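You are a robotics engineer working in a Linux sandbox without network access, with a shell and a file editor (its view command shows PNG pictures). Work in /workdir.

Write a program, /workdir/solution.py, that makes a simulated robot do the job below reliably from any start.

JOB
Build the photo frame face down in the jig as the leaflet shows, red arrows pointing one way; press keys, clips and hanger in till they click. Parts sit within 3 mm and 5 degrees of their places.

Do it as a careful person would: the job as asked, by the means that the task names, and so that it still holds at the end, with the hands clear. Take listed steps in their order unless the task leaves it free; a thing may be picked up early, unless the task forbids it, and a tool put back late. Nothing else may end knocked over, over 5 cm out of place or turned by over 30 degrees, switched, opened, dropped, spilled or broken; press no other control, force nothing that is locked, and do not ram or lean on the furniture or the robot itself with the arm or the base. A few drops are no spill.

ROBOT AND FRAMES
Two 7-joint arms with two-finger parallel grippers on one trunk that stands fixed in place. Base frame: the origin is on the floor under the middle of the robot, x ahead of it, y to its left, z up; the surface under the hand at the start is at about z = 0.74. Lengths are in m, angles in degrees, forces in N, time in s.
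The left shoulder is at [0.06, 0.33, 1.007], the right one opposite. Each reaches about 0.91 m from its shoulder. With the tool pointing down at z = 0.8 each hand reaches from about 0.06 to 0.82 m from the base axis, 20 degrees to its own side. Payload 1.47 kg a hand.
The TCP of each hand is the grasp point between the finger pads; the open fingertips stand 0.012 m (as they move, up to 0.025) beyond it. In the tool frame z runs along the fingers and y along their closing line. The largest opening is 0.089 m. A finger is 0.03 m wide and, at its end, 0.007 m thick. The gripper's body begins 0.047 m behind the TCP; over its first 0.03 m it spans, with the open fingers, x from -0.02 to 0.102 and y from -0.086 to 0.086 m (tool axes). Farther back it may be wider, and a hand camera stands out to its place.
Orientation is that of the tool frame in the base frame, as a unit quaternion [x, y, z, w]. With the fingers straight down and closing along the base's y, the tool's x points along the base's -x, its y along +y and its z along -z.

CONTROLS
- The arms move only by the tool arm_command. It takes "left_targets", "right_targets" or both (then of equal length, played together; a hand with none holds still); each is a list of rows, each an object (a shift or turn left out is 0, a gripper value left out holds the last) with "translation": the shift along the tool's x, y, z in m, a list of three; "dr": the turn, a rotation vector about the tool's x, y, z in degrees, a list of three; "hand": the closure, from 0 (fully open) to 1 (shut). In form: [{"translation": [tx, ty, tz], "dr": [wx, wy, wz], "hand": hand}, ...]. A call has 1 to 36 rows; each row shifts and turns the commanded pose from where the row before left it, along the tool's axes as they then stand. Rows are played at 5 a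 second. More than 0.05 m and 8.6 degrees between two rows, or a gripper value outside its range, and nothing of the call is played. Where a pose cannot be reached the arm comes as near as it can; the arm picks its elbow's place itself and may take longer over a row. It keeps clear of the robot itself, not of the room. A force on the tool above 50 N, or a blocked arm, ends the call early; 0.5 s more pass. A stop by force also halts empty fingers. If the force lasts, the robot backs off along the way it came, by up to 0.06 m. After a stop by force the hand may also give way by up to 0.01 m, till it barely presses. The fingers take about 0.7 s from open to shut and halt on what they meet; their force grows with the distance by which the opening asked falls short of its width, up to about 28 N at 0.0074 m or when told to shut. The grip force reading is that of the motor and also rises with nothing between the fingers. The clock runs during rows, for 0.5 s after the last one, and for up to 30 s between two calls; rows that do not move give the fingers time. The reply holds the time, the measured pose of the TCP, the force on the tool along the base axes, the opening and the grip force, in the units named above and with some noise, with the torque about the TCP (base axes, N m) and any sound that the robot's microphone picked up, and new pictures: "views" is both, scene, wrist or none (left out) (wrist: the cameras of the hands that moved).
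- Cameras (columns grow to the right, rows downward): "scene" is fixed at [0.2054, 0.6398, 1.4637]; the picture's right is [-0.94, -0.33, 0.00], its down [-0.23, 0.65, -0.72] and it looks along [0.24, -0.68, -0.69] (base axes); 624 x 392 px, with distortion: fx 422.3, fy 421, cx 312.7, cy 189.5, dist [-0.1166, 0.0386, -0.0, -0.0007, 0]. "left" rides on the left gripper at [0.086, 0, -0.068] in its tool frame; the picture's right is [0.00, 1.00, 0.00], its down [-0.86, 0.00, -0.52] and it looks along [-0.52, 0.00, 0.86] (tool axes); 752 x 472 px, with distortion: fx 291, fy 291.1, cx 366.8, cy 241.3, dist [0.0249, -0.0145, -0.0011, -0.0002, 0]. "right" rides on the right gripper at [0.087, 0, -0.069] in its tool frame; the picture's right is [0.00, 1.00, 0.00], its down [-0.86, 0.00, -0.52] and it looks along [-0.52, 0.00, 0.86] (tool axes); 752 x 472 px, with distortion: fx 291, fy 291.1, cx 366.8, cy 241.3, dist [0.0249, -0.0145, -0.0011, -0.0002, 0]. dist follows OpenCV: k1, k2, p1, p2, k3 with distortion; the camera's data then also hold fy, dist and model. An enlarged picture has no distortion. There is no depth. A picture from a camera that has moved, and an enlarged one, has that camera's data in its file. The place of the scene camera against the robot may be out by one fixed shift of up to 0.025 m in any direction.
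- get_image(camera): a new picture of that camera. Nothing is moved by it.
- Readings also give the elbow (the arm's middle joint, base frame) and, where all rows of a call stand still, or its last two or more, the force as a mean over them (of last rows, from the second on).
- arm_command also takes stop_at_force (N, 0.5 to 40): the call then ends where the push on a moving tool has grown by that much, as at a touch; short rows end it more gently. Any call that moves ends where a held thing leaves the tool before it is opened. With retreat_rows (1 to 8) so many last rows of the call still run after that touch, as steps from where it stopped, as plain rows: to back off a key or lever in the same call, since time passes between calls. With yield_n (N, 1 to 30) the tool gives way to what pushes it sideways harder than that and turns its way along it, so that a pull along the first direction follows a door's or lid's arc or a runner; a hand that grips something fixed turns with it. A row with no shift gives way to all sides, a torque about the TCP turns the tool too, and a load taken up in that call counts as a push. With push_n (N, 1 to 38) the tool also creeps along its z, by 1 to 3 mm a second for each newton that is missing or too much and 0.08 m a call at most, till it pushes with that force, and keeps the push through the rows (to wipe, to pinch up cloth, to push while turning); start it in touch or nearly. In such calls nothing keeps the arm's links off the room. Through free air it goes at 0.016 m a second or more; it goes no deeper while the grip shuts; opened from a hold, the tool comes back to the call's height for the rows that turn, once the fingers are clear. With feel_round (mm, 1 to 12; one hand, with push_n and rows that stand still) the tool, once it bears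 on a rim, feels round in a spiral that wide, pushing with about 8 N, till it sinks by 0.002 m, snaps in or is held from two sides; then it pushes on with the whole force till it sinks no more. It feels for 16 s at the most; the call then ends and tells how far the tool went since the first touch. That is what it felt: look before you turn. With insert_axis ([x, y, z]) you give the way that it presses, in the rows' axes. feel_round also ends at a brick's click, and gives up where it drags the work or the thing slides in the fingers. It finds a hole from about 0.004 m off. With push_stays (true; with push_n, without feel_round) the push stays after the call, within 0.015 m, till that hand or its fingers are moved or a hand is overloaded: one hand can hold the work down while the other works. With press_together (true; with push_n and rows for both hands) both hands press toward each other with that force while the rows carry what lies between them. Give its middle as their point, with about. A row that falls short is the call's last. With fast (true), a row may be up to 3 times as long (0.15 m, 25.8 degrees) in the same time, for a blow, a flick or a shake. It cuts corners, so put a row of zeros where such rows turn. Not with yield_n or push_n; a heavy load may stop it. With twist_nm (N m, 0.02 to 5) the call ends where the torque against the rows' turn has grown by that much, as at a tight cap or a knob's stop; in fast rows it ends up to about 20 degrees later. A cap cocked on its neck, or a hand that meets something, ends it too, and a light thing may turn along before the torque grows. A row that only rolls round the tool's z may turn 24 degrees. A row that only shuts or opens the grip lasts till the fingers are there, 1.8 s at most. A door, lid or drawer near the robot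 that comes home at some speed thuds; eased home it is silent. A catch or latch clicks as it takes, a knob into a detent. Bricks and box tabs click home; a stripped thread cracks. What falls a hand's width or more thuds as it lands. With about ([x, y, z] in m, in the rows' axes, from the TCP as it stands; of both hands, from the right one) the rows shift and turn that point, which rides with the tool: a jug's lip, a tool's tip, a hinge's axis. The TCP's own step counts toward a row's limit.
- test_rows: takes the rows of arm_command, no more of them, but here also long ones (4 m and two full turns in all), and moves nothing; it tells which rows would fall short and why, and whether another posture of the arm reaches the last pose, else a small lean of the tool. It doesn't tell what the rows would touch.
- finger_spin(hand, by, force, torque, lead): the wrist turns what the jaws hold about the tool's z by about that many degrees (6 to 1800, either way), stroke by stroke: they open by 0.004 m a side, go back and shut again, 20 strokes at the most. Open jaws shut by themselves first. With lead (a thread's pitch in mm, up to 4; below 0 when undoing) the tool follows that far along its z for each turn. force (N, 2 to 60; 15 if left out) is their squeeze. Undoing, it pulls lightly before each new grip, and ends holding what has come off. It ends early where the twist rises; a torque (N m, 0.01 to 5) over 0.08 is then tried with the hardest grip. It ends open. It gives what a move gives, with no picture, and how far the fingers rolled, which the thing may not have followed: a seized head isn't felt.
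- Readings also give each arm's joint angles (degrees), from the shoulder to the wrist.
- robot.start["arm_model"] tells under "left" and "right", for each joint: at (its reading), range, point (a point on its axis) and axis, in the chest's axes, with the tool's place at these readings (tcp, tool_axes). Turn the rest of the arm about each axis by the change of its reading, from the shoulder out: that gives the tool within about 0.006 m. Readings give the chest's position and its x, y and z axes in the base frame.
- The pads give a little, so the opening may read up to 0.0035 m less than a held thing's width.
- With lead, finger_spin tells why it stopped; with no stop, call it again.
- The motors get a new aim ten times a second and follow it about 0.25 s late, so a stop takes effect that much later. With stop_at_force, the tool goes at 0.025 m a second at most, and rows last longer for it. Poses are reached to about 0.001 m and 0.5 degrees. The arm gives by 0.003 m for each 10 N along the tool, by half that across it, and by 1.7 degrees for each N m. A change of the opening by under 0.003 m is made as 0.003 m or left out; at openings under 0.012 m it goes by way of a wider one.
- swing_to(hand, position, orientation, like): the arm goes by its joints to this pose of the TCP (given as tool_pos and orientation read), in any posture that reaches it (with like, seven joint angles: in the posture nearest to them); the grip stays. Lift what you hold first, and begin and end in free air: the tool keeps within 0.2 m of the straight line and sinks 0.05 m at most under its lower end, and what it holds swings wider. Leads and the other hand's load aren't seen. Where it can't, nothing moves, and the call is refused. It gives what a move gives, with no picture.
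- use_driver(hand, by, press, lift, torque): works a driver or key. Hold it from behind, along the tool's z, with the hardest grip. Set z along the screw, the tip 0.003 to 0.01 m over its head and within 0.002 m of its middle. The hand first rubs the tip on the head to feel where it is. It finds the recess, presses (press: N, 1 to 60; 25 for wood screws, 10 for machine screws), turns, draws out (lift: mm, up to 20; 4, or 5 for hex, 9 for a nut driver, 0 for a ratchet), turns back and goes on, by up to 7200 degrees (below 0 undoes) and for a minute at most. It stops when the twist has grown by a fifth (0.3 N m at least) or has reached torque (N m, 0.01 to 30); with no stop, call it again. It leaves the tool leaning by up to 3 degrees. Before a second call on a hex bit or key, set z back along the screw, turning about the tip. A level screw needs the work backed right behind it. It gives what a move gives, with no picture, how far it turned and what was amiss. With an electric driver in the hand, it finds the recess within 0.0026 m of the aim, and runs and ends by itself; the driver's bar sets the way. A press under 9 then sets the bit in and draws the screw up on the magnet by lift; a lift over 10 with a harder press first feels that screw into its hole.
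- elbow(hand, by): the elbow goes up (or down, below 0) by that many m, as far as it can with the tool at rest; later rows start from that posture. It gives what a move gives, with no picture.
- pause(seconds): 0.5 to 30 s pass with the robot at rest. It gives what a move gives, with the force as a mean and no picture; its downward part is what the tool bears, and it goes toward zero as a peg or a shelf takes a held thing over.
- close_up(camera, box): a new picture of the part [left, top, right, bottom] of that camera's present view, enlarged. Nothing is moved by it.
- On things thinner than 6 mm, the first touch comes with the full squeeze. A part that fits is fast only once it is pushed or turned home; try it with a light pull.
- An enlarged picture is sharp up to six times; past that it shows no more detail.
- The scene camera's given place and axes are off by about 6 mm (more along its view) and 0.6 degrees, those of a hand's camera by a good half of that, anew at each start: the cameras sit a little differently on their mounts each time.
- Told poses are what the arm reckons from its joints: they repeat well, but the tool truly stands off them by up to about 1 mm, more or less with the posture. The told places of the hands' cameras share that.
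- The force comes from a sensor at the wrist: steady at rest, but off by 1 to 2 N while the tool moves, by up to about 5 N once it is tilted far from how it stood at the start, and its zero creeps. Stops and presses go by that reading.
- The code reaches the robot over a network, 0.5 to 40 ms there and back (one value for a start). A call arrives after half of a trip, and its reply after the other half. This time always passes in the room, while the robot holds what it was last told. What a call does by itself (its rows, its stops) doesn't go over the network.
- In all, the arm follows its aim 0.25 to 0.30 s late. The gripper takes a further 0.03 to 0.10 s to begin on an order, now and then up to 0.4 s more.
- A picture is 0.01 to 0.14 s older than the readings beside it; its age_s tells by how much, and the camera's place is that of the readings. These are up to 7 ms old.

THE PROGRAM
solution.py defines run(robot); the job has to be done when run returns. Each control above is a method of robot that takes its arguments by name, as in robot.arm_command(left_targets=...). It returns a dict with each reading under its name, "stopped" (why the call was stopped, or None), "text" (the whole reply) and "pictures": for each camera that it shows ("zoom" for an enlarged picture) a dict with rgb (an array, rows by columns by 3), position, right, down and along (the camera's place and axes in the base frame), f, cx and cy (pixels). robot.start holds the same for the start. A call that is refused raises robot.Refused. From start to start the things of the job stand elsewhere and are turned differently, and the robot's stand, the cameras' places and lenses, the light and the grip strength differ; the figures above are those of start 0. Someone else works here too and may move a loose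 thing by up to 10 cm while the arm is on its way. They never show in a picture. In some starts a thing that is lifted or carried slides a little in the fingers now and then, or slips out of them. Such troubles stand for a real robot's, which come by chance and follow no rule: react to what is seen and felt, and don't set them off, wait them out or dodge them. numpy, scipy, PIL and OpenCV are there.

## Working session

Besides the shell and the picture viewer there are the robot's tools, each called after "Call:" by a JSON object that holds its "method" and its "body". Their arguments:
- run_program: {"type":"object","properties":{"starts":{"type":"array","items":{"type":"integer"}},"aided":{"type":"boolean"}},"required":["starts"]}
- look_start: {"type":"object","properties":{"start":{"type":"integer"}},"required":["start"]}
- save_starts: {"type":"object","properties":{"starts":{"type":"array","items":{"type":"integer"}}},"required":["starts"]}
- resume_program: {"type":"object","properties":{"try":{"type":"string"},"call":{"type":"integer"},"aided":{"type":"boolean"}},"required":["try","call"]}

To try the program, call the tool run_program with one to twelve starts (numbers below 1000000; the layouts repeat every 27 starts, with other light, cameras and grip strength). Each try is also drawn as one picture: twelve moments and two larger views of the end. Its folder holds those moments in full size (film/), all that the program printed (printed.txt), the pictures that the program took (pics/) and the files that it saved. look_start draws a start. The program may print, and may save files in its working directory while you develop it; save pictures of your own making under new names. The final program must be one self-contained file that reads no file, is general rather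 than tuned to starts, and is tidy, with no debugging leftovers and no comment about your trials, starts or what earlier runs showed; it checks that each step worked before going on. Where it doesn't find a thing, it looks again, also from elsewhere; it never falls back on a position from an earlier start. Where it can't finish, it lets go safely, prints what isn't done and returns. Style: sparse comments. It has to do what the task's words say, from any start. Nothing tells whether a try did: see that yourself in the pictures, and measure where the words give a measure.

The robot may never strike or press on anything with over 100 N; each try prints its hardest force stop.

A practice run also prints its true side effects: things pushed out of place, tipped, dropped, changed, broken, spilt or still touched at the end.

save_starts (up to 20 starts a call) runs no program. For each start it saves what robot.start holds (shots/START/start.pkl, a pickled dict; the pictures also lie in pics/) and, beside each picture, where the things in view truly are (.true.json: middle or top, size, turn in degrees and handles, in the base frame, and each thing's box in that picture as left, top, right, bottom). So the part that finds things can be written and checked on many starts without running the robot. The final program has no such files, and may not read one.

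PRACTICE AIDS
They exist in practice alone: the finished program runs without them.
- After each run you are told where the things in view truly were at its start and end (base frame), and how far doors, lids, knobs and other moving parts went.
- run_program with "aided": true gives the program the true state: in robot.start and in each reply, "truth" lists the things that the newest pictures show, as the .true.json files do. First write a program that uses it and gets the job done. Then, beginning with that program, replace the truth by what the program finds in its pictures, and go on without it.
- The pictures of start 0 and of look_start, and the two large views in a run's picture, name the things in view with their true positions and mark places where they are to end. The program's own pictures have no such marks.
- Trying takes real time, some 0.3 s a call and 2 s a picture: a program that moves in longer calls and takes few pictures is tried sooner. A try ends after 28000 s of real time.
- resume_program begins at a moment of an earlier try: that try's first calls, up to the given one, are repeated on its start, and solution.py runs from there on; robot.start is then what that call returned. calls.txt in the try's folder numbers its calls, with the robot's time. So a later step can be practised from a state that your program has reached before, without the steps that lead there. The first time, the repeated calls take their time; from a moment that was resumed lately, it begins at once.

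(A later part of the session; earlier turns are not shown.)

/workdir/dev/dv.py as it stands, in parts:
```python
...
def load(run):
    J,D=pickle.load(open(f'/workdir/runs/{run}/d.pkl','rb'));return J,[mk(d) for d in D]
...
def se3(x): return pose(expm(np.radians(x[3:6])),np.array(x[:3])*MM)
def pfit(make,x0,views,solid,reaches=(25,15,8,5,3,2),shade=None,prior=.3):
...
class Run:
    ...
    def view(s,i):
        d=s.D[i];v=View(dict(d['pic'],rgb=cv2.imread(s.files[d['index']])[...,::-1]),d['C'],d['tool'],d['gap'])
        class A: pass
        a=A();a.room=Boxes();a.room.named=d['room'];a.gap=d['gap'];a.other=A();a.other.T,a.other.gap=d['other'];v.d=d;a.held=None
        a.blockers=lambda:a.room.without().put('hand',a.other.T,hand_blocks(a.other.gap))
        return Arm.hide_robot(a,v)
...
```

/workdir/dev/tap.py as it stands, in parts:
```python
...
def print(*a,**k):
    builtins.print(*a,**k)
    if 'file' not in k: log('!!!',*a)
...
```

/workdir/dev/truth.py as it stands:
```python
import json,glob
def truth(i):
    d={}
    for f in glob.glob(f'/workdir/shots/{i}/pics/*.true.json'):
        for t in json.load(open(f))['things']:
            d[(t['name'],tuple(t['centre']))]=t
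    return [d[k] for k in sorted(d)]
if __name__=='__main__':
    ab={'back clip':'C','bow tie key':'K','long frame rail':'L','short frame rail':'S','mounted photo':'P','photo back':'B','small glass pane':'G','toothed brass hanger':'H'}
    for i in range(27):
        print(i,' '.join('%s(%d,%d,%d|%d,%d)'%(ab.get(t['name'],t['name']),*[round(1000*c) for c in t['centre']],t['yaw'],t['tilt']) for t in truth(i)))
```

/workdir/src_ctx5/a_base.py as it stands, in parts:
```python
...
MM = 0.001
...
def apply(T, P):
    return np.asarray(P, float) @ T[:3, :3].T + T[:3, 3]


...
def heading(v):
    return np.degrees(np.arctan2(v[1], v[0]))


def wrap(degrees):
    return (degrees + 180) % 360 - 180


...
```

View /tmp/m.png

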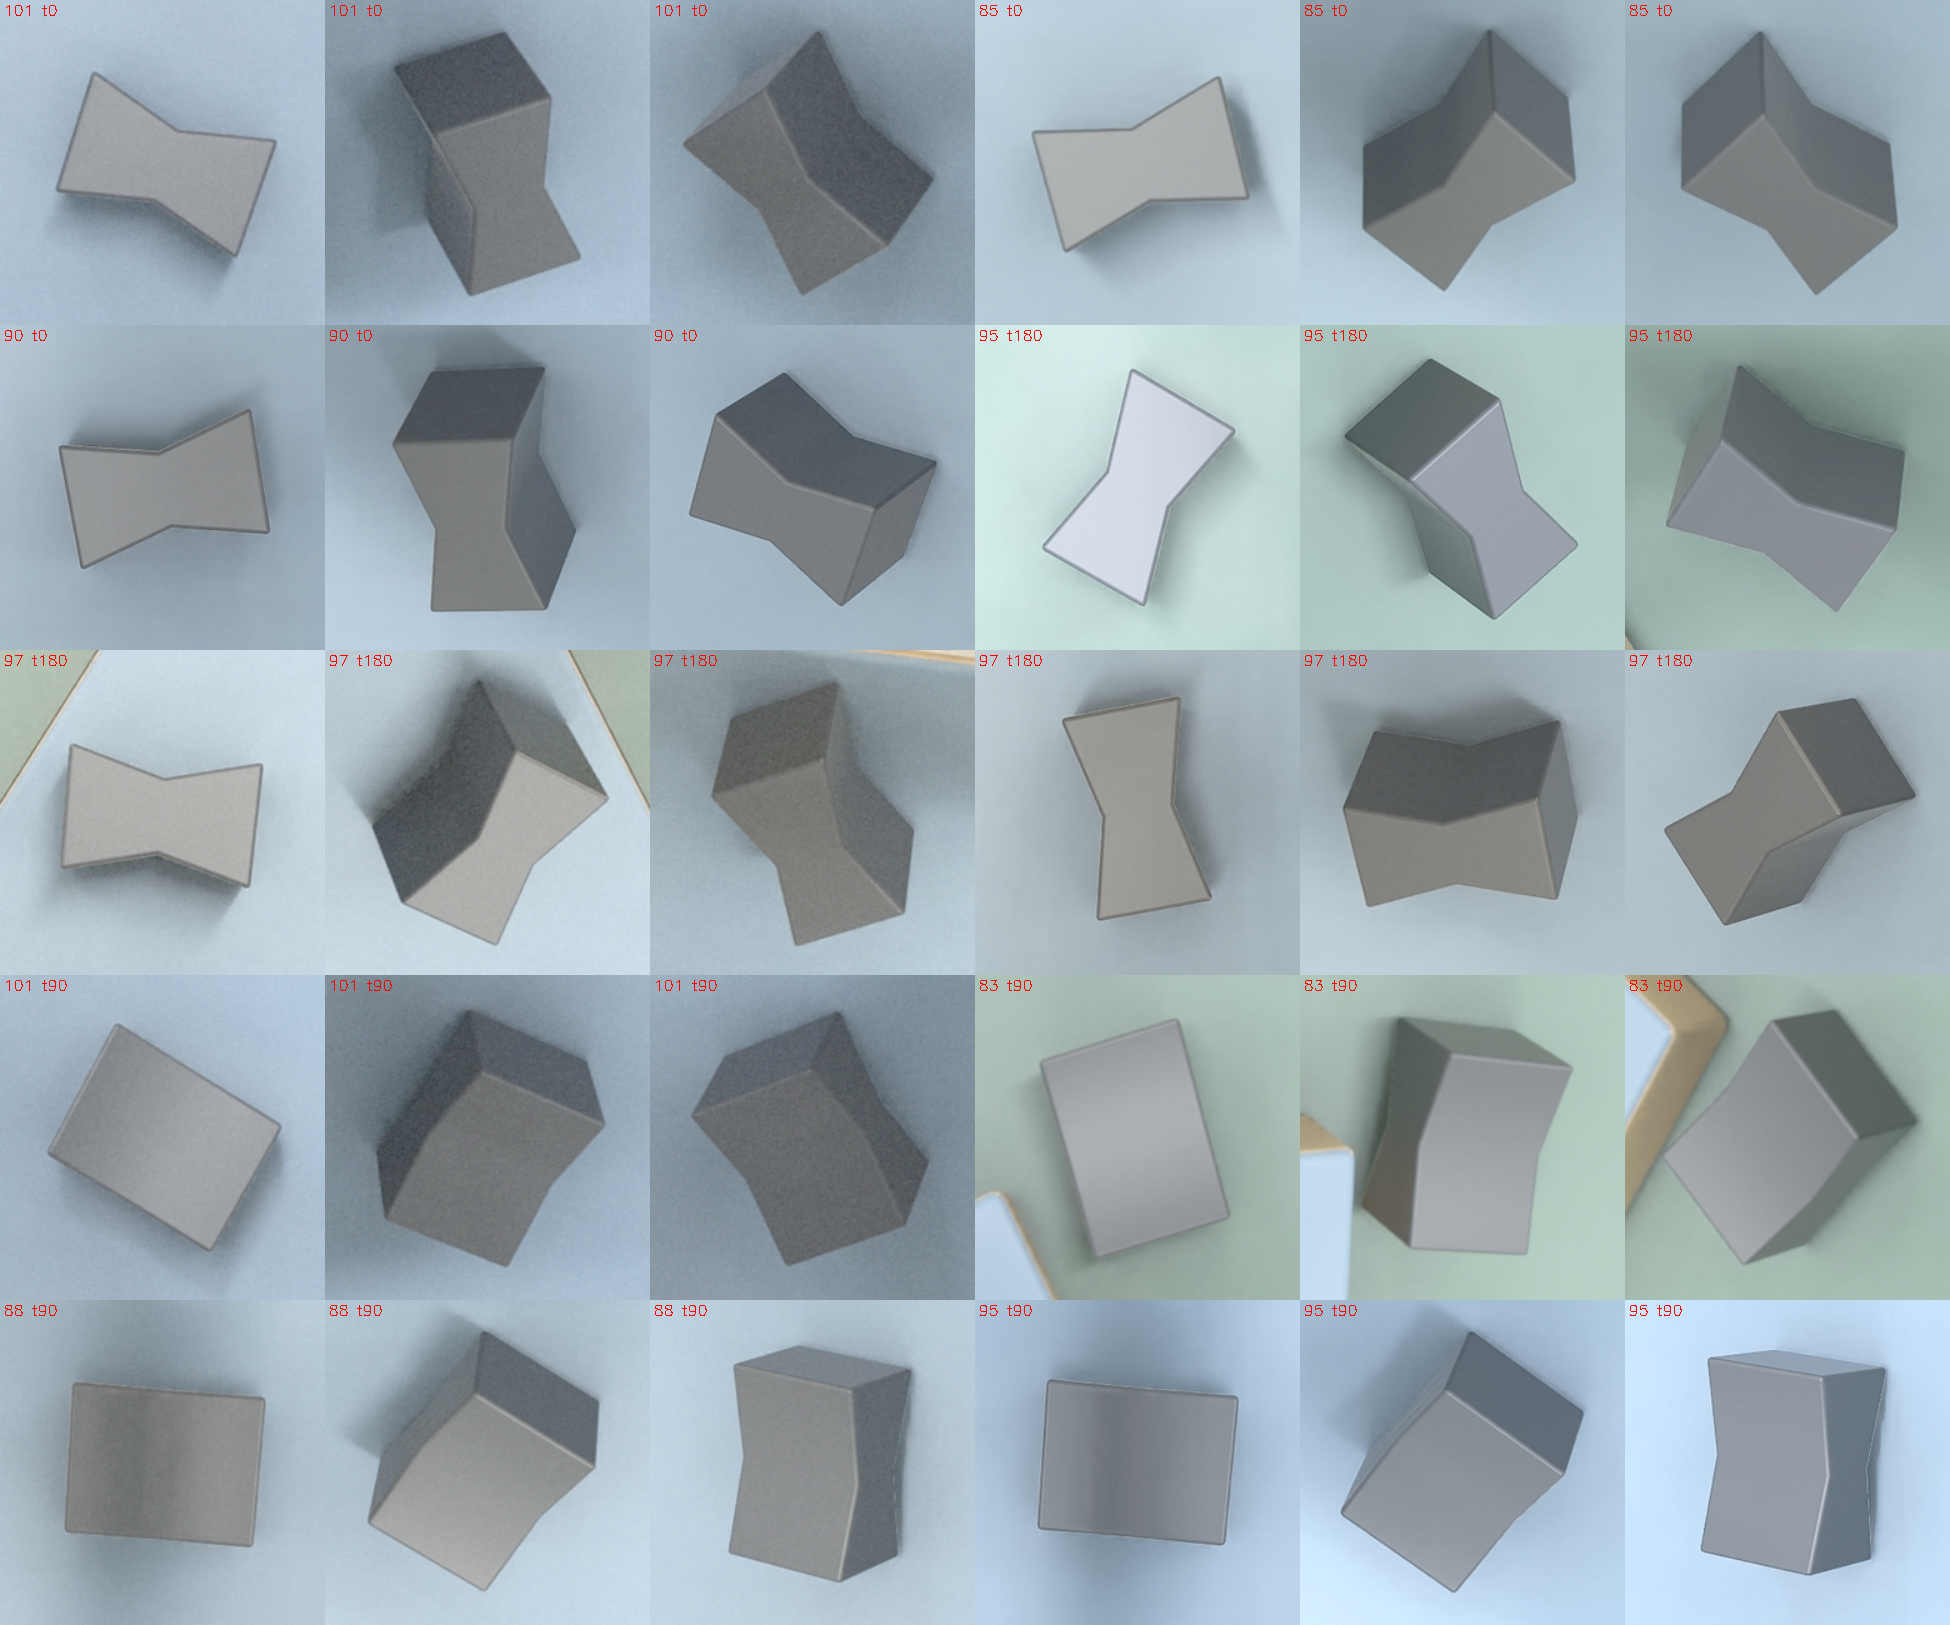

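```bash
cd /workdir/dev && cat > t2.py <<'E'
from dv import *
from truth import truth
print([t for t in truth(14) if t['name']=='bow tie key'])
C=pickle.load(open('keys.pkl','rb'));R={}
import io,contextlib
sel=[c for c in C if c[3]==0][::12]+[c for c in C if c[3]==180]+[c for c in C if c[3]==90][::2]
for n,idx,T,tilt,yaw in sel:
    r=R.setdefault(n,Run(n));vs=[r.view(i) for i in idx]
    def make(x):
        out=[]
        for s in(1,-1):
            P=[]
            for e in(1,-1):
                l,w,u=7.9+x[6]+e*x[7],4.83+x[8]+e*x[9],2.85+x[10]+e*x[11];z=e*(5.85+x[12])
                P+=[(0,u,z),(0,-u,z),(s*l,w,z),(s*l,-w,z)]
            out.append(apply(T@se3(x[:6]),np.array(P)*MM))
        return out
    with contextlib.redirect_stdout(io.StringIO()): x=pfit(make,np.zeros(13),vs,True,(4,3,2),'dark')
    print(n[9:],tilt,round(wrap(heading(T[:,0])-yaw)),len(vs),'size',x[[6,8,10,12]],'taper',x[[7,9,11]])
E
python3 t2.py; cd ..; for s in 82 83 85 87 88 101 102 95; do grep -A14 "> put_small" runs/020_start$s/log.txt | grep -B1 "\[9, 3.5\]" | cut -c1-170 | sed "s/^/$s/" | head -12; done
```

```text
[{'name': 'bow tie key', 'centre': [0.387, 0.412, 0.745], 'size': [0.018, 0.018, 0.012], 'yaw': -14.0, 'tilt': 90, 'foot_top_z': [0.732, 0.758], 'box': [560, 143, 578, 157]}, {'name': 'bow tie key', 'centre': [0.414, 0.19, 0.755], 'size': [0.018, 0.018, 0.012], 'yaw': 28.0, 'tilt': 0, 'foot_top_z': [0.749, 0.761], 'box': [403, 166, 415, 180]}, {'name': 'bow tie key', 'centre': [0.506, 0.421, 0.746], 'size': [0.018, 0.018, 0.012], 'yaw': -9.0, 'tilt': 180, 'foot_top_z': [0.74, 0.752], 'box': [542, 219, 555, 233]}, {'name': 'bow tie key', 'centre': [0.66, 0.253, 0.755], 'size': [0.018, 0.018, 0.012], 'yaw': 96.0, 'tilt': 0, 'foot_top_z': [0.749, 0.761], 'box': [428, 296, 439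, 307]}]
101 0 -45 3 size [ 0.01  0.03 -0.01 -0.05] taper [ 0.05 -0.    0.02]
85 0 136 3 size [-0.02 -0.01  0.03 -0.  ] taper [-0.03 -0.   -0.03]
90 0 135 3 size [ 0.01 -0.02  0.03 -0.01] taper [-0.02  0.03  0.01]
90 0 135 3 size [-0.01  0.04  0.12 -0.1 ] taper [0.04 0.08 0.08]
91 0 135 3 size [ 0.03  0.05  0.11 -0.05] taper [0.03 0.09 0.05]
96 0 -45 3 size [ 0.06  0.08  0.13 -0.1 ] taper [0.03 0.05 0.04]
96 0 135 3 size [ 0.03  0.07  0.11 -0.09] taper [0.03 0.04 0.03]
97 0 -45 3 size [ 0.03  0.05  0.12 -0.07] taper [0.03 0.07 0.02]
95 180 -135 3 size [ 0.02  0.02  0.   -0.05] taper [-0.05 -0.04 -0.07]
97 180 45 3 size [0.   0.03 0.04 0.01] taper [-0.05  0.02  0.03]
97 180 45 3 size [-0.    0.03  0.06 -0.01] taper [0.04 0.03 0.07]
97 180 -135 3 size [ 0.01  0.05  0.12 -0.1 ] taper [-0.03 -0.06 -0.02]
97 180 -135 3 size [-0.01  0.03  0.06 -0.03] taper [0.02 0.03 0.08]
101 90 0 3 size [-0.02  0.1   0.09 -0.05] taper [0.   0.01 0.01]
101 90 0 3 size [ 0.03 -0.05 -0.31  0.11] taper [ 0.03 -0.03  0.25]
101 90 180 3 size [-0.03  0.09 -0.09 -0.07] taper [ 0.01 -0.16  0.02]
83 90 180 3 size [-0.01  0.14  0.26 -0.06] taper [ 0.01 -0.    0.15]
83 90 1 3 size [ 0.09 -0.15 -0.26  0.09] taper [0.01 0.04 0.28]
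85 90 0 3 size [ 0.05 -0.04 -0.13  0.06] taper [ 0.03 -0.08 -0.07]
88 90 0 3 size [ 0.05 -0.01 -0.18  0.04] taper [ 0.02 -0.04  0.04]
90 90 180 3 size [ 0.05 -0.09 -0.01  0.04] taper [ 0.01 -0.03 -0.14]
95 90 -179 3 size [ 0.01  0.04 -0.03 -0.02] taper [-0.    0.03  0.15]
95 90 -180 3 size [ 0.05 -0.06 -0.18  0.04] taper [ 0.03 -0.08 -0.01]
96 90 63 3 size [-0.08  0.04 -0.23  0.04] taper [ 0.04 -0.    0.2 ]
97 90 -180 3 size [ 0.07 -0.08 -0.02  0.04] taper [ 0.01 -0.01  0.05]
97 90 -180 3 size [-0.02  0.05 -0.04 -0.02] taper [-0.   -0.01  0.05]
82 # 364 l  [3] [586.6  38.5 807.7] [0.4, 0.0, 0.9] 0.01 stopped in row 11 (left hand): the force on the tool changed by as much as was asked
82 # 365 l  [9, 3.5] [583.3  39.5 802.8] [-7.3, -8.8, 10.6] 0.01 the left tool went since the first touch: [-0.0044, 0.0017, -0.0048]
82--
82 # 404 l  [3] [399.9 -94.8 808.4] [0.2, 0.3, 0.7] 0.01 stopped in row 10 (left hand): the force on the tool changed by as much as was asked
82 # 405 l  [9, 3.5] [397.7 -95.7 802.7] [0.3, 0.8, 0.6] 0.01 the left tool went since the first touch: [-0.0025, -0.0008, -0.0055]|stopped in row 2 (left hand): it sank an
82--
82 # 714 l  [3] [495.1 -84.9 813.3] [0.5, 0.1, 0.9] 0.0048 stopped in row 10 (left hand): the force on the tool changed by as much as was asked
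82 # 715 l  [9, 3.5] [492.8 -86.2 807.5] [0.1, 0.7, 2.3] 0.0048 the left tool went since the first touch: [-0.0027, -0.0004, -0.0057]|stopped in row 2 (left hand): it sank 
82--
82 # 772 l  [3] [493.1  33.8 813.1] [0.5, 0.0, 0.4] 0.0048 stopped in row 7 (left hand): the force on the tool changed by as much as was asked
82 # 773 l  [9, 3.5] [487.8  30.3 807.1] [1.7, 0.6, 8.8] 0.0048 the left tool went since the first touch: [-0.0057, -0.003, -0.0002]
82--
83 # 528 r  [3] [358.2 -18.1 813.3] [0.5, -0.6, 0.4] 0.016 stopped in row 4 (right hand): the force on the tool changed by as much as was asked
83 # 529 r  [9, 3.5] [364.  -18.1 813. ] [0.9, -0.5, 1.8] 0.0 the right tool went since the first touch: [0.0053, -0.0008, -0.0001]|stopped in row 2 (right hand): the held 
83--
83 # 685 r  [3] [340.3  -1.4 809.9] [0.5, -0.4, 0.8] 0.016 stopped in row 6 (right hand): the force on the tool changed by as much as was asked
83 # 686 r  [9, 3.5] [341.2  -2.9 802.6] [0.2, -0.1, 2.0] 0.016 the right tool went since the first touch: [0.0007, -0.0021, -0.0069]|stopped in row 2 (right hand): it sank
83--
83 # 1032 r  [3] [445.8 -27.8 814.3] [0.4, 0.0, 1.4] 0.0047 stopped in row 6 (right hand): the force on the tool changed by as much as was asked
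83 # 1033 r  [9, 3.5] [446.1 -32.3 808.2] [1.1, -0.1, 9.2] 0.0047 the right tool went since the first touch: [-0.0003, -0.0055, -0.0003]
83--
83 # 1118 l  [3] [523.9 -83.1 812.3] [-0.2, -0.4, 1.1] 0.0047 stopped in row 7 (left hand): the force on the tool changed by as much as was asked
83 # 1119 l  [9, 3.5] [522.1 -86.6 806.4] [-0.7, 0.0, 1.6] 0.0047 the left tool went since the first touch: [-0.0028, -0.0029, -0.0058]|stopped in row 2 (left hand): it san
83--
85 # 263 l  [3] [735.2 -46.5 811.5] [-1.0, -0.3, -0.7] 0.016 stopped in row 12 (left hand): the force on the tool changed by as much as was asked
85 # 264 l  [9, 3.5] [732.2 -45.7 806.8] [-0.6, -0.4, -0.4] 0.016 the left tool went since the first touch: [-0.0029, 0.001, 0.0003]|stopped in row 2 (left hand): it sank a
85--
85 # 414 r  [3] [548.1 -52.4 810. ] [0.0, -0.4, 0.4] 0.016 stopped in row 8 (right hand): the force on the tool changed by as much as was asked
85 # 415 r  [9, 3.5] [547.2 -56.5 803.1] [6.3, 4.2, 7.2] 0.016 the right tool went since the first touch: [-0.001, -0.0042, 0.0]
85--
85 # 809 r  [3] [643.3 -48.2 814.3] [0.4, 0.2, 0.4] 0.0048 stopped in row 9 (right hand): the force on the tool changed by as much as was asked
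85 # 810 r  [9, 3.5] [642.4 -45.4 808.7] [0.2, -0.6, 1.7] 0.0048 the right tool went since the first touch: [-0.0015, 0.0024, -0.0056]|stopped in row 2 (right hand): it san
85--
85 # 988 r  [3] [725.8  16.8 814.9] [0.0, -0.5, 0.9] 0.0051 stopped in row 13 (right hand): the force on the tool changed by as much as was asked
85 # 989 r  [9, 3.5] [728.5  14.6 809. ] [-0.1, -0.1, 1.2] 0.0051 the right tool went since the first touch: [0.0015, -0.003, -0.0056]|stopped in row 2 (right hand): it san
87 # 678 l  [3] [ 445.  -183.5  813.8] [-0.6, -0.2, 1.1] 0.0049 stopped in row 8 (left hand): the force on the tool changed by as much as was asked
87 # 679 l  [9, 3.5] [ 446.7 -185.6  807.8] [-4.0, 4.8, 9.7] 0.0049 the left tool went since the first touch: [0.0013, -0.0018, -0.0003]
87--
87 # 852 l  [3] [ 354.9 -132.6  811.4] [-1.2, 0.3, 0.6] 0.0049 stopped in row 11 (left hand): the force on the tool changed by as much as was asked
87 # 853 l  [9, 3.5] [ 355.  -132.   806.2] [-0.9, -0.2, 1.5] 0.0049 the left tool went since the first touch: [-0.0005, 0.0009, -0.0052]|stopped in row 2 (left hand): it s
88 # 465 r  [3] [549.4  89.9 810.6] [0.4, -0.5, -0.4] 0.0159 stopped in row 10 (right hand): the force on the tool changed by as much as was asked
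88 # 466 r  [9, 3.5] [550.3  86.4 803.1] [-2.5, -2.3, 8.0] 0.0159 the right tool went since the first touch: [0.0004, -0.0027, 0.0]
101 # 739 r  [3] [490.1  33.1 806.8] [0.1, 0.1, 0.8] 0.0099 stopped in row 12 (right hand): the force on the tool changed by as much as was asked
101 # 740 r  [9, 3.5] [490.1  28.9 803. ] [0.2, 0.6, 1.5] 0.0099 the right tool went since the first touch: [-0.0004, -0.0046, -0.0033]|stopped in row 2 (right hand): it san
101--
101 # 1529 l  [3] [304.5 -31.8 815.1] [0.9, 0.0, 0.3] 0.005 stopped in row 7 (left hand): the force on the tool changed by as much as was asked
101 # 1530 l  [9, 3.5] [305.3 -32.3 809.1] [1.0, 0.2, 0.7] 0.005 the left tool went since the first touch: [0.0003, 0.0001, -0.0056]|stopped in row 2 (left hand): it sank an
102 # 913 l  [3] [495.1  30.7 812.4] [1.0, 0.6, -0.4] 0.0048 stopped in row 9 (left hand): the force on the tool changed by as much as was asked
102 # 914 l  [9, 3.5] [495.5  33.4 806.8] [0.8, 0.3, 0.5] 0.0048 the left tool went since the first touch: [0.0001, 0.0034, -0.0055]|stopped in row 2 (left hand): it sank an
102--
102 # 972 l  [3] [573.  -32.7 813.2] [0.8, 0.5, -0.3] 0.0048 stopped in row 8 (left hand): the force on the tool changed by as much as was asked
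102 # 973 l  [9, 3.5] [563.1 -32.5 807. ] [1.1, 3.6, 10.0] 0.0048 the left tool went since the first touch: [-0.0108, 0.0006, -0.0003]
95 # 613 l  [3] [449.7  32.4 809. ] [0.0, 0.4, 0.9] 0.0099 stopped in row 8 (left hand): the force on the tool changed by as much as was asked
95 # 614 l  [9, 3.5] [450.4  31.8 803. ] [-0.4, 0.7, 1.5] 0.0099 the left tool went since the first touch: [0.0002, 0.0001, -0.0061]|stopped in row 2 (left hand): it sank a
```

```bash
cd /workdir; for s in 82 87 102 101; do awk '/> press/{p=1} p&&/^ *push|\[3\]/{print substr($0,1,110)} /< press/{p=0}' runs/020_start$s/log.txt | head -8; done; sed -n 164,170p runs/020_start90/log.txt | cut -c1-100; sed -n '/> press/,/< press/p' runs/020_start87/log.txt | head -12 | cut -c1-120; cat dev/e11.py; grep -n "> gather\|> misplaced" runs/020_start95/log.txt | head
```

```text
 # 332 l  [3] [589.3 -97.6 803.3] [0.0, 0.3, 0.8] 0.0 stopped in row 16 (left hand): the force on the tool cha
 push True [0.4, -0.3, 13.0] [-0.6  0.5 -1.1] [0.  0.  0.9]
 # 373 l  [3] [588.2  35.4 803.1] [0.4, 0.2, 1.1] 0.0 stopped in row 16 (left hand): the force on the tool cha
 push True [0.4, 0.0, 13.1] [-0.1  0.9 -1.1] [0.  0.1 0.5]
 # 414 l  [3] [402.8 -99.4 803.3] [0.2, 0.4, 0.7] 0.0 stopped in row 16 (left hand): the force on the tool cha
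 push True [-0.7, 1.1, 14.4] [-0.1  1.1 -1.3] [0.2 0.3 0.2]
 # 454 l  [3] [401.7  35.7 803.3] [0.1, 0.2, 1.5] 0.0 stopped in row 14 (left hand): the force on the tool cha
 push True [-1.1, 1.9, 15.2] [ 0.   0.4 -1.1] [ 0.3 -0.1  0.3]
 # 277 r  [3] [ 536.9 -198.5  803. ] [0.1, 0.4, 0.8] 0.0 stopped in row 16 (right hand): the force on the tool
 push True [-0.7, -0.1, 13.1] [-0.4 -0.2 -1. ] [-0.3  0.1  2.2]
 # 317 l  [3] [536.6 -65.5 803.2] [-0.6, 0.3, 1.4] 0.0 stopped in row 17 (left hand): the force on the tool ch
 push True [1.0, -1.1, 13.2] [-0.6  0.7 -1.2] [-0.8  0.5  1.1]
 # 361 r  [3] [ 362.5 -208.   803.6] [0.0, 0.0, 0.6] 0.0 stopped in row 15 (right hand): the force on the tool
 push True [0.6, -2.5, 13.7] [-0.5 -0.1 -1.3] [-0.2 -0.1  2.8]
 # 400 r  [3] [343.6 -73.5 803.6] [-0.4, 0.3, 1.1] 0.0 stopped in row 16 (right hand): the force on the tool c
 push True [-1.1, -2.1, 15.0] [-1.   0.  -1.1] [0.  0.  0.4]
 # 287 l  [3] [ 587.7 -100.8  803.2] [0.2, 0.3, 0.5] 0.0 stopped in row 16 (left hand): the force on the tool 
 push True [0.4, 0.6, 12.8] [-0.9  0.4 -1.2] [0.3 0.2 0.5]
 # 324 l  [3] [588.6  32.7 803.2] [-0.1, 0.5, 0.6] 0.0 stopped in row 17 (left hand): the force on the tool ch
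 push True [-0.3, 0.3, 13.8] [-1.   0.5 -1. ] [0.1 0.5 0. ]
 # 363 l  [3] [ 403.  -100.4  803.5] [-0.2, 0.5, 0.3] 0.0 stopped in row 15 (left hand): the force on the tool
 push True [-1.1, 2.1, 15.4] [-0.8  0.4 -1.1] [-0.1  0.6  1.6]
 # 403 r  [3] [403.9  34.7 803.2] [0.7, 0.4, 0.1] 0.0 stopped in row 14 (right hand): the force on the tool ch
 push True [0.4, -1.3, 14.2] [ 0.  -0.1 -1. ] [0.7 0.1 0.1]
 # 706 r  [3] [487.2 -99.1 803. ] [-0.2, -0.4, 1.6] 0.0 stopped in row 14 (right hand): the force on the tool 
 push True [-0.7, -0.5, 13.4] [-0.1 -0.5 -0.9] [-0.1 -0.2  0.8]
 # 749 r  [3] [487.8  36.2 803.4] [0.2, 0.2, 1.3] 0.0 stopped in row 18 (right hand): the force on the tool ch
 push True [-0.6, -0.7, 14.4] [-0.5 -0.4 -0.9] [0.3 0.1 0.8]
 # 845 r  [3] [303.3 -98.2 803.3] [0.5, 0.2, 1.0] 0.0 stopped in row 15 (right hand): the force on the tool ch
 push True [-1.5, -0.6, 15.0] [-0.8 -0.4 -0.9] [-1.3 -0.6  3.9]
 # 883 l  [3] [312.9  43.8 803.8] [0.6, 0.7, 0.8] 0.0 stopped in row 15 (left hand): the force on the tool cha
 push True [0.2, 1.4, 12.5] [-0.8  0.6 -1.1] [0.6 0.5 0.7]
 # 353 r  [3] [ 687.7 -150.7  802. ] [-0.5, -0.1, 0.0] 0.0 stopped in row 18 (right hand): the force
 # 354 r  [13] [ 687.3 -150.9  801.9] [-0.6, -0.5, 14.0] 0.0 
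 # 355 r  [22] [ 687.3 -150.9  801.9] [-0.4, -1.0, 22.9] 0.0 
 # 356 r  [30] [ 687.2 -150.9  801.9] [-2.0, -2.0, 32.4] 0.0 
 # 357 r  [38] [ 687.1 -151.   801.9] [-3.5, -2.1, 42.0] 0.0 
 # 358 r  [1] [ 687.2 -150.8  802. ] [-1.0, -0.3, 2.3] 0.0 
 push False [-3.5, -2.1, 42.0] [-0.5 -0.1  0. ] [-1.  -0.3  2.3]
> press #272 right T[ 536. -199.  778.] 0
 # 277 r  [3] [ 536.9 -198.5  803. ] [0.1, 0.4, 0.8] 0.0 stopped in row 16 (right hand): the force on the tool changed b
 # 278 r  [13] [ 536.6 -198.7  801.8] [-0.7, -0.1, 13.1] 0.0 heard: snap
 # 279 r  [1] [ 536.5 -198.7  802. ] [-0.3, 0.1, 2.2] 0.0 
 push True [-0.7, -0.1, 13.1] [-0.4 -0.2 -1. ] [-0.3  0.1  2.2]
< press True 0.0s
> press #314 left T[537. -65. 778.] 1
 # 317 l  [3] [536.6 -65.5 803.2] [-0.6, 0.3, 1.4] 0.0 stopped in row 17 (left hand): the force on the tool changed by a
 # 318 l  [13] [536.3 -65.2 802. ] [1.0, -1.1, 13.2] 0.0 heard: snap
 # 319 l  [1] [536.  -64.8 802. ] [-0.8, 0.5, 1.1] 0.0 
 push True [1.0, -1.1, 13.2] [-0.6  0.7 -1.2] [-0.8  0.5  1.1]
< press True 0.0s
def _run(robot):
    b=Builder(robot);b.J=b.spot_jig();b.fence(None);arm=b.arms[0];b.use(arm)
    for P,ratio in (([.03,.04,.01],.3),([-.09,.04,.01],.3)):
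        P=apply(b.J,P);T=pose(downward(-30),P+EZ*fingertip(0))
        arm.travel(raised(T,.06),[T],0);arm.follow([raised(T,.015)],0,still=2);arm.touch(-EZ*.03,3)
        way=unit(ratio*unit((arm.shoulder-P)*[1,1,0])-EZ);p0=arm.T[:3,3].copy()
        for f,n in ((14,6),(26,6),(38,8),(38,6),(1,10)):
            s=arm.play([arm.aim]*n,bearing=True,push_n=f,insert_axis=(way@arm.aim[:3,:3]).tolist())
            print(f,n,round(Tap.t,1),arm.force,(arm.T[:3,3]-p0)*1000,s)
        arm.withdraw(EZ*.016);print('out',(arm.T[:3,3]-p0)*1000,angle(arm.T,T))
        b.rise(arm)
11:> gather #34 long rail 2 [  0. 270.   5.]
40:> gather #91 long rail 1 [  0. 270.   5.]
60:> gather #123 short rail 2 [  0. 270.   5.]
80:> gather #154 short rail 1 [  0. 270.   5.]
100:> misplaced #186 4
113:> gather #193 key 4 [-100.  250.    5.]
159:> gather #380 key 3 [-100.  250.    5.]
183:> gather #419 key 2 [-100.  250.    5.]
199:> gather #458 key 2 [-135.  175.    5.]
217:> gather #515 key 2 [-135.  175.    5.]
```

```bash
cd /workdir && for r in runs/020_* runs/017_*; do awk -v r=${r:9} '/> put_sheet/{p=1;n=0} p&&/fit[0-9]+ (glass|photo|back)/&&n++==0{print r,substr($0,1,150)} p&&/\[1.5\]/{print "      ",substr($0,1,95)} /< put_sheet/{p=0}' $r/log.txt; done | sed 's/  */ /g'
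```

```text
start101 fit129 glass [v161 v162] 0.98 [ 0.53 0.71 -1.05] [ 0.11 -0.17 0.27] err [ 1.1 -0.2 -0.8] tilt 56/57 yaw -180/90.0
 # 941 r [1.5] [410.6 -33.1 907.9] [0.4, 0.1, 0.9] 0.002 stopped in row 24 (right hand): the f
start101 fit140 photo [v165 v166] 0.99 [-0.89 0.08 -0.42] [0.49 0.06 0.13] err [ 0.1 -0.4 0.4] tilt 48/48 yaw 0/-90.0
 # 989 r [1.5] [394.9 -61.1 859.2] [-0.5, 0.3, 2.3] 0.002 stopped in row 22 (right hand): the 
start101 fit151 back [v169 v170] 0.93 [ 0.05 -1.03 -0.77] [0.56 0.1 0.16] err [ 0.4 -1.3 0.2] tilt 39/40 yaw 0/-90.0
 # 1033 r [1.5] [394.2 -68.9 850.5] [-0.8, -0.4, 2.7] 0.0036 stopped in row 21 (right hand): t
start102 fit84 glass [v82 v83] 0.96 [ 2.1 -1.18 -1.54] [ 0.29 -0.18 -0.15] err [-2.1 -1.1 0.6] tilt 56/56 yaw 179/90.0
 # 456 r [1.5] [479.4 -34.1 915. ] [0.9, 0.5, -0.3] 0.002 stopped in row 9 (right hand): the f
start102 fit95 photo [v88 v89] 0.98 [-1.43 0.79 0.85] [ 0.62 -0.12 0.1 ] err [-0.9 -1.1 0.2] tilt 48/48 yaw 0/-90.0
 # 517 r [1.5] [496.9 -60.9 858.8] [0.2, 0.4, 0.3] 0.002 stopped in row 23 (right hand): the f
start102 fit106 back [v92 v93] 0.92 [-0.82 -0.32 0.29] [0.71 0.33 0.65] err [-1. -2.2 0.4] tilt 39/40 yaw -0/-90.0
 # 558 r [1.5] [495.5 -69.1 850.8] [0.5, -0.3, 0.0] 0.0036 stopped in row 21 (right hand): the
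start82 fit84 glass [v94 v95] 0.94 [ 1.29 -1.22 -1.4 ] [ 0.61 -0.39 -0.12] err [-0.1 1.4 -0. ] tilt 56/56 yaw -180/90.0
 # 507 r [1.5] [478.7 -31.7 908.3] [-0.2, -0.7, -0.1] 0.0019 stopped in row 21 (right hand): t
start82 fit95 photo [v98 v99] 0.99 [-0.9 1.1 1.08] [ 0.63 -0.22 0.06] err [ 0.6 -0.5 0.4] tilt 47/48 yaw 0/-90.0
 # 547 r [1.5] [496.3 -59. 860.2] [0.2, -0.9, 0.2] 0.0019 stopped in row 21 (right hand): the
start82 fit106 back [v102 v103] 0.94 [0.71 0.65 0.51] [ 1.02 -0.56 -0.28] err [ 0.1 -0.5 0.4] tilt 39/40 yaw 0/-90.0
 # 591 r [1.5] [494.5 -67.7 853.3] [0.1, -1.5, -0.1] 0.0037 stopped in row 19 (right hand): th
start83 fit101 glass [v139 v140] 0.93 [ 0.54 0.58 -0.67] [-0.7 -0.18 0.25] err [ 1.3 0.9 -0.6] tilt 56/57 yaw 1/-90.0
 # 755 r [1.5] [462.5 -81.3 907.3] [1.0, -1.2, 0.0] 0.002 stopped in row 23 (right hand): the 
start83 fit112 photo [v143 v144] 0.99 [-1.97 1.43 0.69] [ 0.55 -0.06 0.46] err [ 0. -0.3 0.5] tilt 47/48 yaw 1/-89.0
 # 798 r [1.5] [ 446.9 -110.6 859.6] [0.6, 1.1, 0.9] 0.002 stopped in row 24 (right hand): th
start83 fit123 back [v147 v148] 0.93 [-1.51 -1.52 0.25] [0.73 0.28 0.78] err [ 0.4 -0.3 0.5] tilt 39/40 yaw 1/-89.0
 # 843 r [1.5] [ 447.1 -117. 850.9] [0.4, 0.7, 0.4] 0.0035 stopped in row 22 (right hand): t
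start85 fit91 glass [v90 v91] 0.99 [-0.4 1.78 -0.52] [-0.42 -0.08 -0.06] err [ 0.5 -1. 0.1] tilt 61/62 yaw -180/90.0
 # 525 r [1.5] [643. 13.3 870.7] [-0.1, 0.5, 0.3] 0.0019 stopped in row 24 (right hand): the
start85 fit102 photo [v94 v95] 0.98 [ 0.81 -1.67 0.31] [-0.79 0.11 0.21] err [ 0. 0.2 -0.7] tilt 39/40 yaw -0/-90.0
 # 570 l [1.5] [642.8 53.2 847.3] [-0.8, 0.2, 0.3] 0.0019 
start85 fit113 back [v98 v99] 0.98 [-1.4 0.37 -1.2 ] [-0.9 -0.29 0.02] err [-0.6 -0.4 -0.4] tilt 40/40 yaw 0/-90.0
 # 616 r [1.5] [593.6 16.7 882.6] [-0.3, -1.7, 0.0] 0.0035 stopped in row 22 (right hand): th
start87 fit88 glass [v78 v79] 0.99 [-0.78 -0.46 -1.17] [ 0.15 0.16 -0.17] err [-0.3 -0. -1.5] tilt 56/56 yaw -0/-90.0
 # 458 r [1.5] [ 460.1 -130.4 906.7] [0.5, 0.4, -0.4] 0.0021 stopped in row 24 (right hand): 
start87 fit99 photo [v82 v83] 0.98 [-0.84 -0.5 -0.33] [ 0.58 -0.13 0.18] err [-0.9 -1.4 0.2] tilt 47/48 yaw 0/-90.0
 # 505 r [1.5] [ 444.5 -157.5 858.3] [-0.2, 0.0, 0.3] 0.0021 stopped in row 23 (right hand): 
start87 fit110 back [v86 v87] 0.92 [-1.08 -0.01 -0.65] [ 0.83 -0.51 -0.06] err [-1.1 -1.6 -0.6] tilt 39/40 yaw -0/-90.0
 # 552 r [1.5] [ 444. -168.1 851.3] [-0.8, -0.6, -0.1] 0.0035 stopped in row 21 (right hand)
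start88 fit91 glass [v88 v89] 0.82 [ 1.12 -0.42 -0.05] [ 0.48 1.98 -0.48] err [-1.6 0.5 -0.7] tilt 57/56 yaw -179/90.0
 # 523 r [1.5] [647.7 2.7 875. ] [-0.2, -0.4, 0.1] 0.0019 stopped in row 9 (right hand): the
 # 492 r [1.5] [545.6 -66.7 866.4] [0.3, -0.1, 0.7] 0.0021 stopped in row 23 (right hand): the
start54 fit32 photo [v87 v88] 0.99 [-1.09 -1.64 0.76] [-0.81 -0.05 0.24] err [-0.3 0.8 -0.1] tilt 39/40 yaw 0/-90.0
 # 536 l [1.5] [547.5 -44.5 848.1] [-0.8, -2.0, -0.8] 0.0021 stopped in row 24 (left hand): th
start54 fit37 back [v91 v92] 0.97 [-1.01 8.56 -1.09] [-0.47 0.12 4.84] err [-0.4 0.8 0.3] tilt 40/41 yaw 6/-87.0
 # 581 r [1.5] [494.6 -81.6 882.1] [-0.1, 0.3, 0.5] 0.0035 stopped in row 21 (right hand): the
 # 504 r [1.5] [494.3 -17. 871.4] [0.1, 0.4, 0.6] 0.002 stopped in row 16 (right hand): the f
 # 507 r [1.5] [495.6 -15.9 870.5] [0.1, 0.3, 0.7] 0.002 stopped in row 16 (right hand): the f
 # 512 r [1.5] [493.4 -15.5 873. ] [0.2, -0.1, -0.4] 0.002 stopped in row 11 (right hand): the
 # 518 r [1.5] [497.3 -14.7 876.6] [0.3, 0.3, 0.6] 0.002 stopped in row 7 (right hand): the fo
 # 522 r [1.5] [492.5 -14.7 876.5] [0.4, -0.1, 0.1] 0.002 stopped in row 5 (right hand): the f
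start75 fit33 glass [v88 v89] 0.95 [-2.05 -1.9 -1.28] [ 1.33 -0.28 0.89] err [-2.4 1. 1.6] tilt 57/57 yaw -0/-89.0
 # 538 r [1.5] [496.2 -14. 875.7] [-0.2, 0.2, 0.9] 0.002 stopped in row 10 (right hand): the 
 # 544 r [1.5] [498.7 -14.6 876.7] [-0.2, 0.0, 0.2] 0.002 stopped in row 9 (right hand): the f
 # 547 r [1.5] [495.3 -14.3 875.3] [-0.2, -0.2, -0.1] 0.002 stopped in row 10 (right hand): th
 # 549 r [1.5] [499. -13.4 876.2] [0.0, -0.5, 0.3] 0.002 stopped in row 11 (right hand): the 
 # 554 r [1.5] [494.2 -14.1 868.9] [0.0, -0.1, 0.7] 0.002 stopped in row 22 (right hand): the 
```

```bash
cd /workdir && for s in 82 83 85 87 101 102; do echo == $s; awk '/> put_small/{p=1} /fit[0-9]+ (clip|hanger)/&&p{k=$0} /\[3\]/&&p&&k{print substr(k,1,75); k="";q=1} q&&/\[3\]|3.5\]|^ *push|snap/{print substr($0,1,150)} /< put_small/{p=0;q=0}' runs/020_start$s/log.txt | sed 's/  */ /g; s/stopped in row/STOP/; s/(.* hand): the force.*//; s/the .* tool went since the first touch/went/' | grep -v "^ # .*\[\(13\|22\|30\|38\)\]" | paste -sd' ' | sed 's/ fit/\nfit/g'; done
```

```text
== 82

fit125 clip [v128] 0.84 [-0.22 -0. 0.16] [0. 1.39 0. ] err [ 0.5 -0.  # 714 l [3] [495.1 -84.9 813.3] [0.5, 0.1, 0.9] 0.0048 STOP 10   # 715 l [9, 3.5] [492.8 -86.2 807.5] [0.1, 0.7, 2.3] 0.0048 went: [-0.0027, -0.0004, -0.0057]|STOP 2 (  push True [-1.0, 2.1, 32.0] [ 0.4 0.4 -2.5] [0.5 0. 0.6] 
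fit135 clip [v135] 0.77 [ 0.27 -0.02 -0.02] [-0.15 -0.21 0.37] err [ 0.5   # 772 l [3] [493.1 33.8 813.1] [0.5, 0.0, 0.4] 0.0048 STOP 7   # 773 l [9, 3.5] [487.8 30.3 807.1] [1.7, 0.6, 8.8] 0.0048 went: [-0.0057, -0.003, -0.0002]  push True [1.5, 2.2, 31.4] [ 0.2 0.4 -1.9] [ 5.3 -0.7 0.2] 
fit156 clip [v156] 0.74 [-1.22 -0.05 -0.1 ] [-0.12 3. 0.1 ] err [-1.7   # 901 l [3] [578.9 -30. 814. ] [0.5, -0.2, 0.9] 0.0048 STOP 9   # 902 l [9, 3.5] [576.3 -30.4 808.4] [0.3, 0.2, 2.0] 0.0048 went: [-0.0031, 0.0001, -0.0056]|STOP 2 (l  push True [-0.4, 1.9, 31.1] [-0.5 0.2 -2.5] [ 0.5 -0.1 0.9] 
fit170 clip [v163] 0.66 [-1.35 -0.24 -0.09] [-0.49 1.57 0.16] err [-0.7   # 957 l [3] [399.8 -33.3 812.2] [0.2, 0.2, 1.0] 0.0048 STOP 11   # 958 l [9, 3.5] [397.3 -33.4 806.6] [-0.1, 0.8, 2.6] 0.0048 went: [-0.003, 0.0005, -0.0055]|STOP 2 (l  push True [-2.5, 3.7, 33.2] [ 0.2 0.1 -2. ] [2.5 0. 0.6] 
fit184 hanger [v212] 0.83 [-0.23 0.07 0.01] [ 0.29 -0.06 0.33] err [0.5  # 1174 r [3] [538.4 -33.7 806. ] [-0.3, -0.5, 1.2] 0.0092 STOP 13   push True [-0.2, -2.1, 14.3] [-0.5 -0.8 -2. ] [ 0.2 -0.4 0.4]
== 83

fit143 clip [v161] 0.68 [ 0.58 -0.01 -0.11] [-0.17 1.18 -0.15] err [ 0.7   # 938 r [3] [ 446.5 -146.5 807. ] [0.2, -0.4, 1.2] 0.0047 STOP 19   push True [-2.6, -1.4, 24.3] [-0.6 0. -1.5] [ 0.3 -0.1 0.8] 
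fit158 clip [v174] 0.73 [0.51 0.01 0.1 ] [-0.01 0.85 0. ] err [0.2 1.6   # 1032 r [3] [445.8 -27.8 814.3] [0.4, 0.0, 1.4] 0.0047 STOP 6   # 1033 r [9, 3.5] [446.1 -32.3 808.2] [1.1, -0.1, 9.2] 0.0047 went: [-0.0003, -0.0055, -0.0003]  push True [0.1, 0.4, 23.6] [-0.7 0.1 0. ] [3.1 2.9 1. ] 
fit173 clip [v187] 0.91 [0.07 0.04 0.09] [-0.03 0.76 0.03] err [1.3 0.5   # 1118 l [3] [523.9 -83.1 812.3] [-0.2, -0.4, 1.1] 0.0047 STOP 7   # 1119 l [9, 3.5] [522.1 -86.6 806.4] [-0.7, 0.0, 1.6] 0.0047 went: [-0.0028, -0.0029, -0.0058]|STOP 2  push True [-3.5, 3.0, 32.1] [-0.2 0.6 -1.3] [0. 0.2 1. ] 
fit182 clip [v192] 0.78 [ 0.59 0.02 -0.12] [-0.09 1.41 -0.17] err [1.4 0  # 1157 r [3] [354. -81.6 813.2] [0.8, -0.1, 1.4] 0.0047 STOP 8   # 1158 r [9, 3.5] [354.6 -86.3 807.5] [0.2, -0.3, 2.6] 0.0047 went: [0.0001, -0.0048, -0.0057]|STOP 2  push True [-3.4, -0.4, 25.0] [ 0.2 0.1 -2. ] [ 0.2 -0.3 3.9] 
fit203 hanger [v273] 0.94 [ 0.82 -0.06 -0.02] [ 0.08 0.01 -0.11] err [-1.  # 1544 r [3] [488.1 -84.6 806.5] [0.0, -0.1, 2.8] 0.024 STOP 12   push True [-1.4, 0.8, 14.2] [ 0.2 -0.4 -1.8] [-0.1 0.3 1.4]
== 85

fit145 clip [v138] 0.77 [ 0.27 0.1 -0.21] [0.15 2.94 0.07] err [0.3 1.5   # 809 r [3] [643.3 -48.2 814.3] [0.4, 0.2, 0.4] 0.0048 STOP 9   # 810 r [9, 3.5] [642.4 -45.4 808.7] [0.2, -0.6, 1.7] 0.0048 went: [-0.0015, 0.0024, -0.0056]|STOP 2   push True [-1.0, -2.4, 22.9] [-0.1 -0.1 -1.7] [ 1.2 -0.2 0.8] 
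fit156 clip [v151] 0.70 [0.47 0.03 0.05] [-0.03 0.49 -0.02] err [0.5 0.8   # 898 r [3] [643.2 68.8 807.1] [0.0, 0.2, 1.1] 0.0048 STOP 17   push True [-0.3, -0.3, 21.7] [-0.3 0.5 -1. ] [-0.2 0. 1. ] 
fit171 clip [v164] 0.65 [-0.08 -0.14 0.01] [-0.41 -0.39 -0.38] err [ 1.7   # 988 r [3] [725.8 16.8 814.9] [0.0, -0.5, 0.9] 0.0051 STOP 13   # 989 r [9, 3.5] [728.5 14.6 809. ] [-0.1, -0.1, 1.2] 0.0051 went: [0.0015, -0.003, -0.0056]|STOP 2   push True [0.1, -0.8, 31.0] [-0.4 0.1 -1.2] [-0.7 1.5 2.3] 
fit185 clip [v171] 0.74 [ 0.08 0.1 -0.02] [0.05 0.3 0.42] err [-0.6 0.  # 1045 l [3] [553. 15. 806.7] [-1.0, -0.7, 0.6] 0.0048 STOP 19   push True [-2.1, -0.9, 23.1] [ 0. 0.7 -1.5] [-0.4 -0.6 0.2] 
fit198 hanger [v176] 0.88 [ 0.29 0.19 -0. ] [-0.23 -0.88 -0.32] err [-0.  # 1078 r [3] [693.8 16.8 806.6] [-0.3, 0.3, 1.1] 0.0088 STOP 14   push True [1.1, 1.2, 11.7] [-0.1 -0.2 -1.5] [0. 0. 1.1]
== 87

fit131 clip [v111] 0.66 [-1.15 -0.03 -0.05] [ 0.03 -0.38 0.01] err [ 0.1   # 678 l [3] [ 445. -183.5 813.8] [-0.6, -0.2, 1.1] 0.0049 STOP 8   # 679 l [9, 3.5] [ 446.7 -185.6 807.8] [-4.0, 4.8, 9.7] 0.0049 went: [0.0013, -0.0018, -0.0003]  push True [-2.1, 2.1, 30.8] [-0.9 0.2 -3.9] [-0.8 0.4 1.3] 
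fit143 clip [v118] 0.78 [ 0.02 0.09 -0.05] [ 0.14 0.67 -0.68] err [-1.2   # 737 l [3] [444.9 -67.3 806.4] [-0.7, 0.0, 0.9] 0.0049 STOP 19   push True [-3.4, 3.8, 33.8] [-0.2 0.3 -2. ] [-0.1 -0.5 1. ] 
fit155 clip [v125] 0.69 [-1.11 0.01 0.2 ] [0.02 1.33 0.08] err [-0.7 -0.  # 795 l [3] [ 523.2 -132.2 807.2] [-0.8, 0.0, 1.2] 0.0049 STOP 18   push True [-2.7, 1.5, 22.3] [ 0. 0.3 -1.2] [-1.3 0.6 1.1] 
fit167 clip [v132] 0.74 [-0.07 0.08 -0.01] [ 0.14 0.27 -0.78] err [-0.7   # 852 l [3] [ 354.9 -132.6 811.4] [-1.2, 0.3, 0.6] 0.0049 STOP 11   # 853 l [9, 3.5] [ 355. -132. 806.2] [-0.9, -0.2, 1.5] 0.0049 went: [-0.0005, 0.0009, -0.0052]|STOP  push True [-3.0, 3.0, 24.2] [-0.3 0.6 -1.7] [-1.2 0.6 1. ] 
fit180 hanger [v137] 0.93 [-0.06 0.05 0.05] [-0.03 0.86 -0.17] err [-1.  # 892 r [3] [ 489.9 -130.4 804.8] [-0.7, 0.1, 1.2] 0.0241 STOP 15   push True [-1.6, -0.7, 14.1] [-0.4 -0.4 -1.5] [-0.8 0. 2.3]
== 101

fit171 clip [v219] 0.79 [ 0.12 0.07 -0.17] [ 0.24 1.96 -0.24] err [-1.   # 1256 r [3] [393.7 -96.7 807.2] [0.3, -0.5, 1.9] 0.005 STOP 17   push True [-2.2, -3.5, 24.2] [ 0.4 -0.1 1. ] [1. 0.1 1.5] 
fit182 clip [v239] 0.82 [ 0.36 -0.01 -0.18] [-0.17 2.1 0.16] err [ 0.6   # 1366 l [3] [393.9 31.5 807.2] [1.1, -0.1, 0.1] 0.005 STOP 16   push True [-1.5, 2.5, 33.1] [-0.1 0.3 -2.4] [ 1.6 -2.5 0.2] 
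fit194 clip [v246] 0.69 [-0.56 0.02 0.08] [0.03 0.54 0.01] err [1.6 0.1   # 1423 l [3] [473.1 -31.7 807.7] [1.3, -0.1, 0.5] 0.005 STOP 15   push True [-1.6, 1.7, 23.2] [-0.3 0.5 -1.4] [1.2 0. 0. ] 
fit209 clip [v263] 0.78 [-0.32 0.23 -0.11] [ 0.6 3. -0.79] err [1.3 0  # 1529 l [3] [304.5 -31.8 815.1] [0.9, 0.0, 0.3] 0.005 STOP 7   # 1530 l [9, 3.5] [305.3 -32.3 809.1] [1.0, 0.2, 0.7] 0.005 went: [0.0003, 0.0001, -0.0056]|STOP 2 (le  push True [-1.0, 3.5, 23.6] [ 0.5 0.7 -1.6] [ 3.2 -0.9 -0.3] 
fit218 hanger [v268] 0.87 [-0.26 0. -0.02] [ 0.04 0.05 -0.13] err [ 0.  # 1573 r [3] [449.7 -31.8 805.4] [-0.5, -0.7, 3.3] 0.0241 STOP 13   push True [-0.2, -0.1, 13.0] [-0.4 -0.3 -1.5] [-0.3 -0.6 0.7]
== 102

fit124 clip [v168] 0.86 [ 0.65 0.06 -0.08] [ 0.23 0.72 -0.34] err [-0.4   # 832 r [3] [495.8 -97.8 807.5] [0.0, 0.4, 0.9] 0.0048 STOP 18   push True [-0.6, -1.2, 23.2] [-0.8 0.1 -1.3] [0.5 1.3 0.4] 
fit134 clip [v185] 0.57 [-0.13 0.02 -0.08] [-0.02 1.06 0.06] err [-0.9   # 913 l [3] [495.1 30.7 812.4] [1.0, 0.6, -0.4] 0.0048 STOP 9   # 914 l [9, 3.5] [495.5 33.4 806.8] [0.8, 0.3, 0.5] 0.0048 went: [0.0001, 0.0034, -0.0055]|STOP 2 (le  push True [-1.9, 2.6, 24.0] [-0.4 -0.3 -2. ] [0.7 0.5 2.1] 
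fit148 clip [v192] 0.74 [ 0.29 -0. 0.18] [ 0.01 1.65 -0. ] err [-0.6   # 972 l [3] [573. -32.7 813.2] [0.8, 0.5, -0.3] 0.0048 STOP 8   # 973 l [9, 3.5] [563.1 -32.5 807. ] [1.1, 3.6, 10.0] 0.0048 went: [-0.0108, 0.0006, -0.0003]  push True [2.5, 2.3, 30.7] [ 0.3 0.1 -2.4] [ 6. -0.2 -0.8]
```

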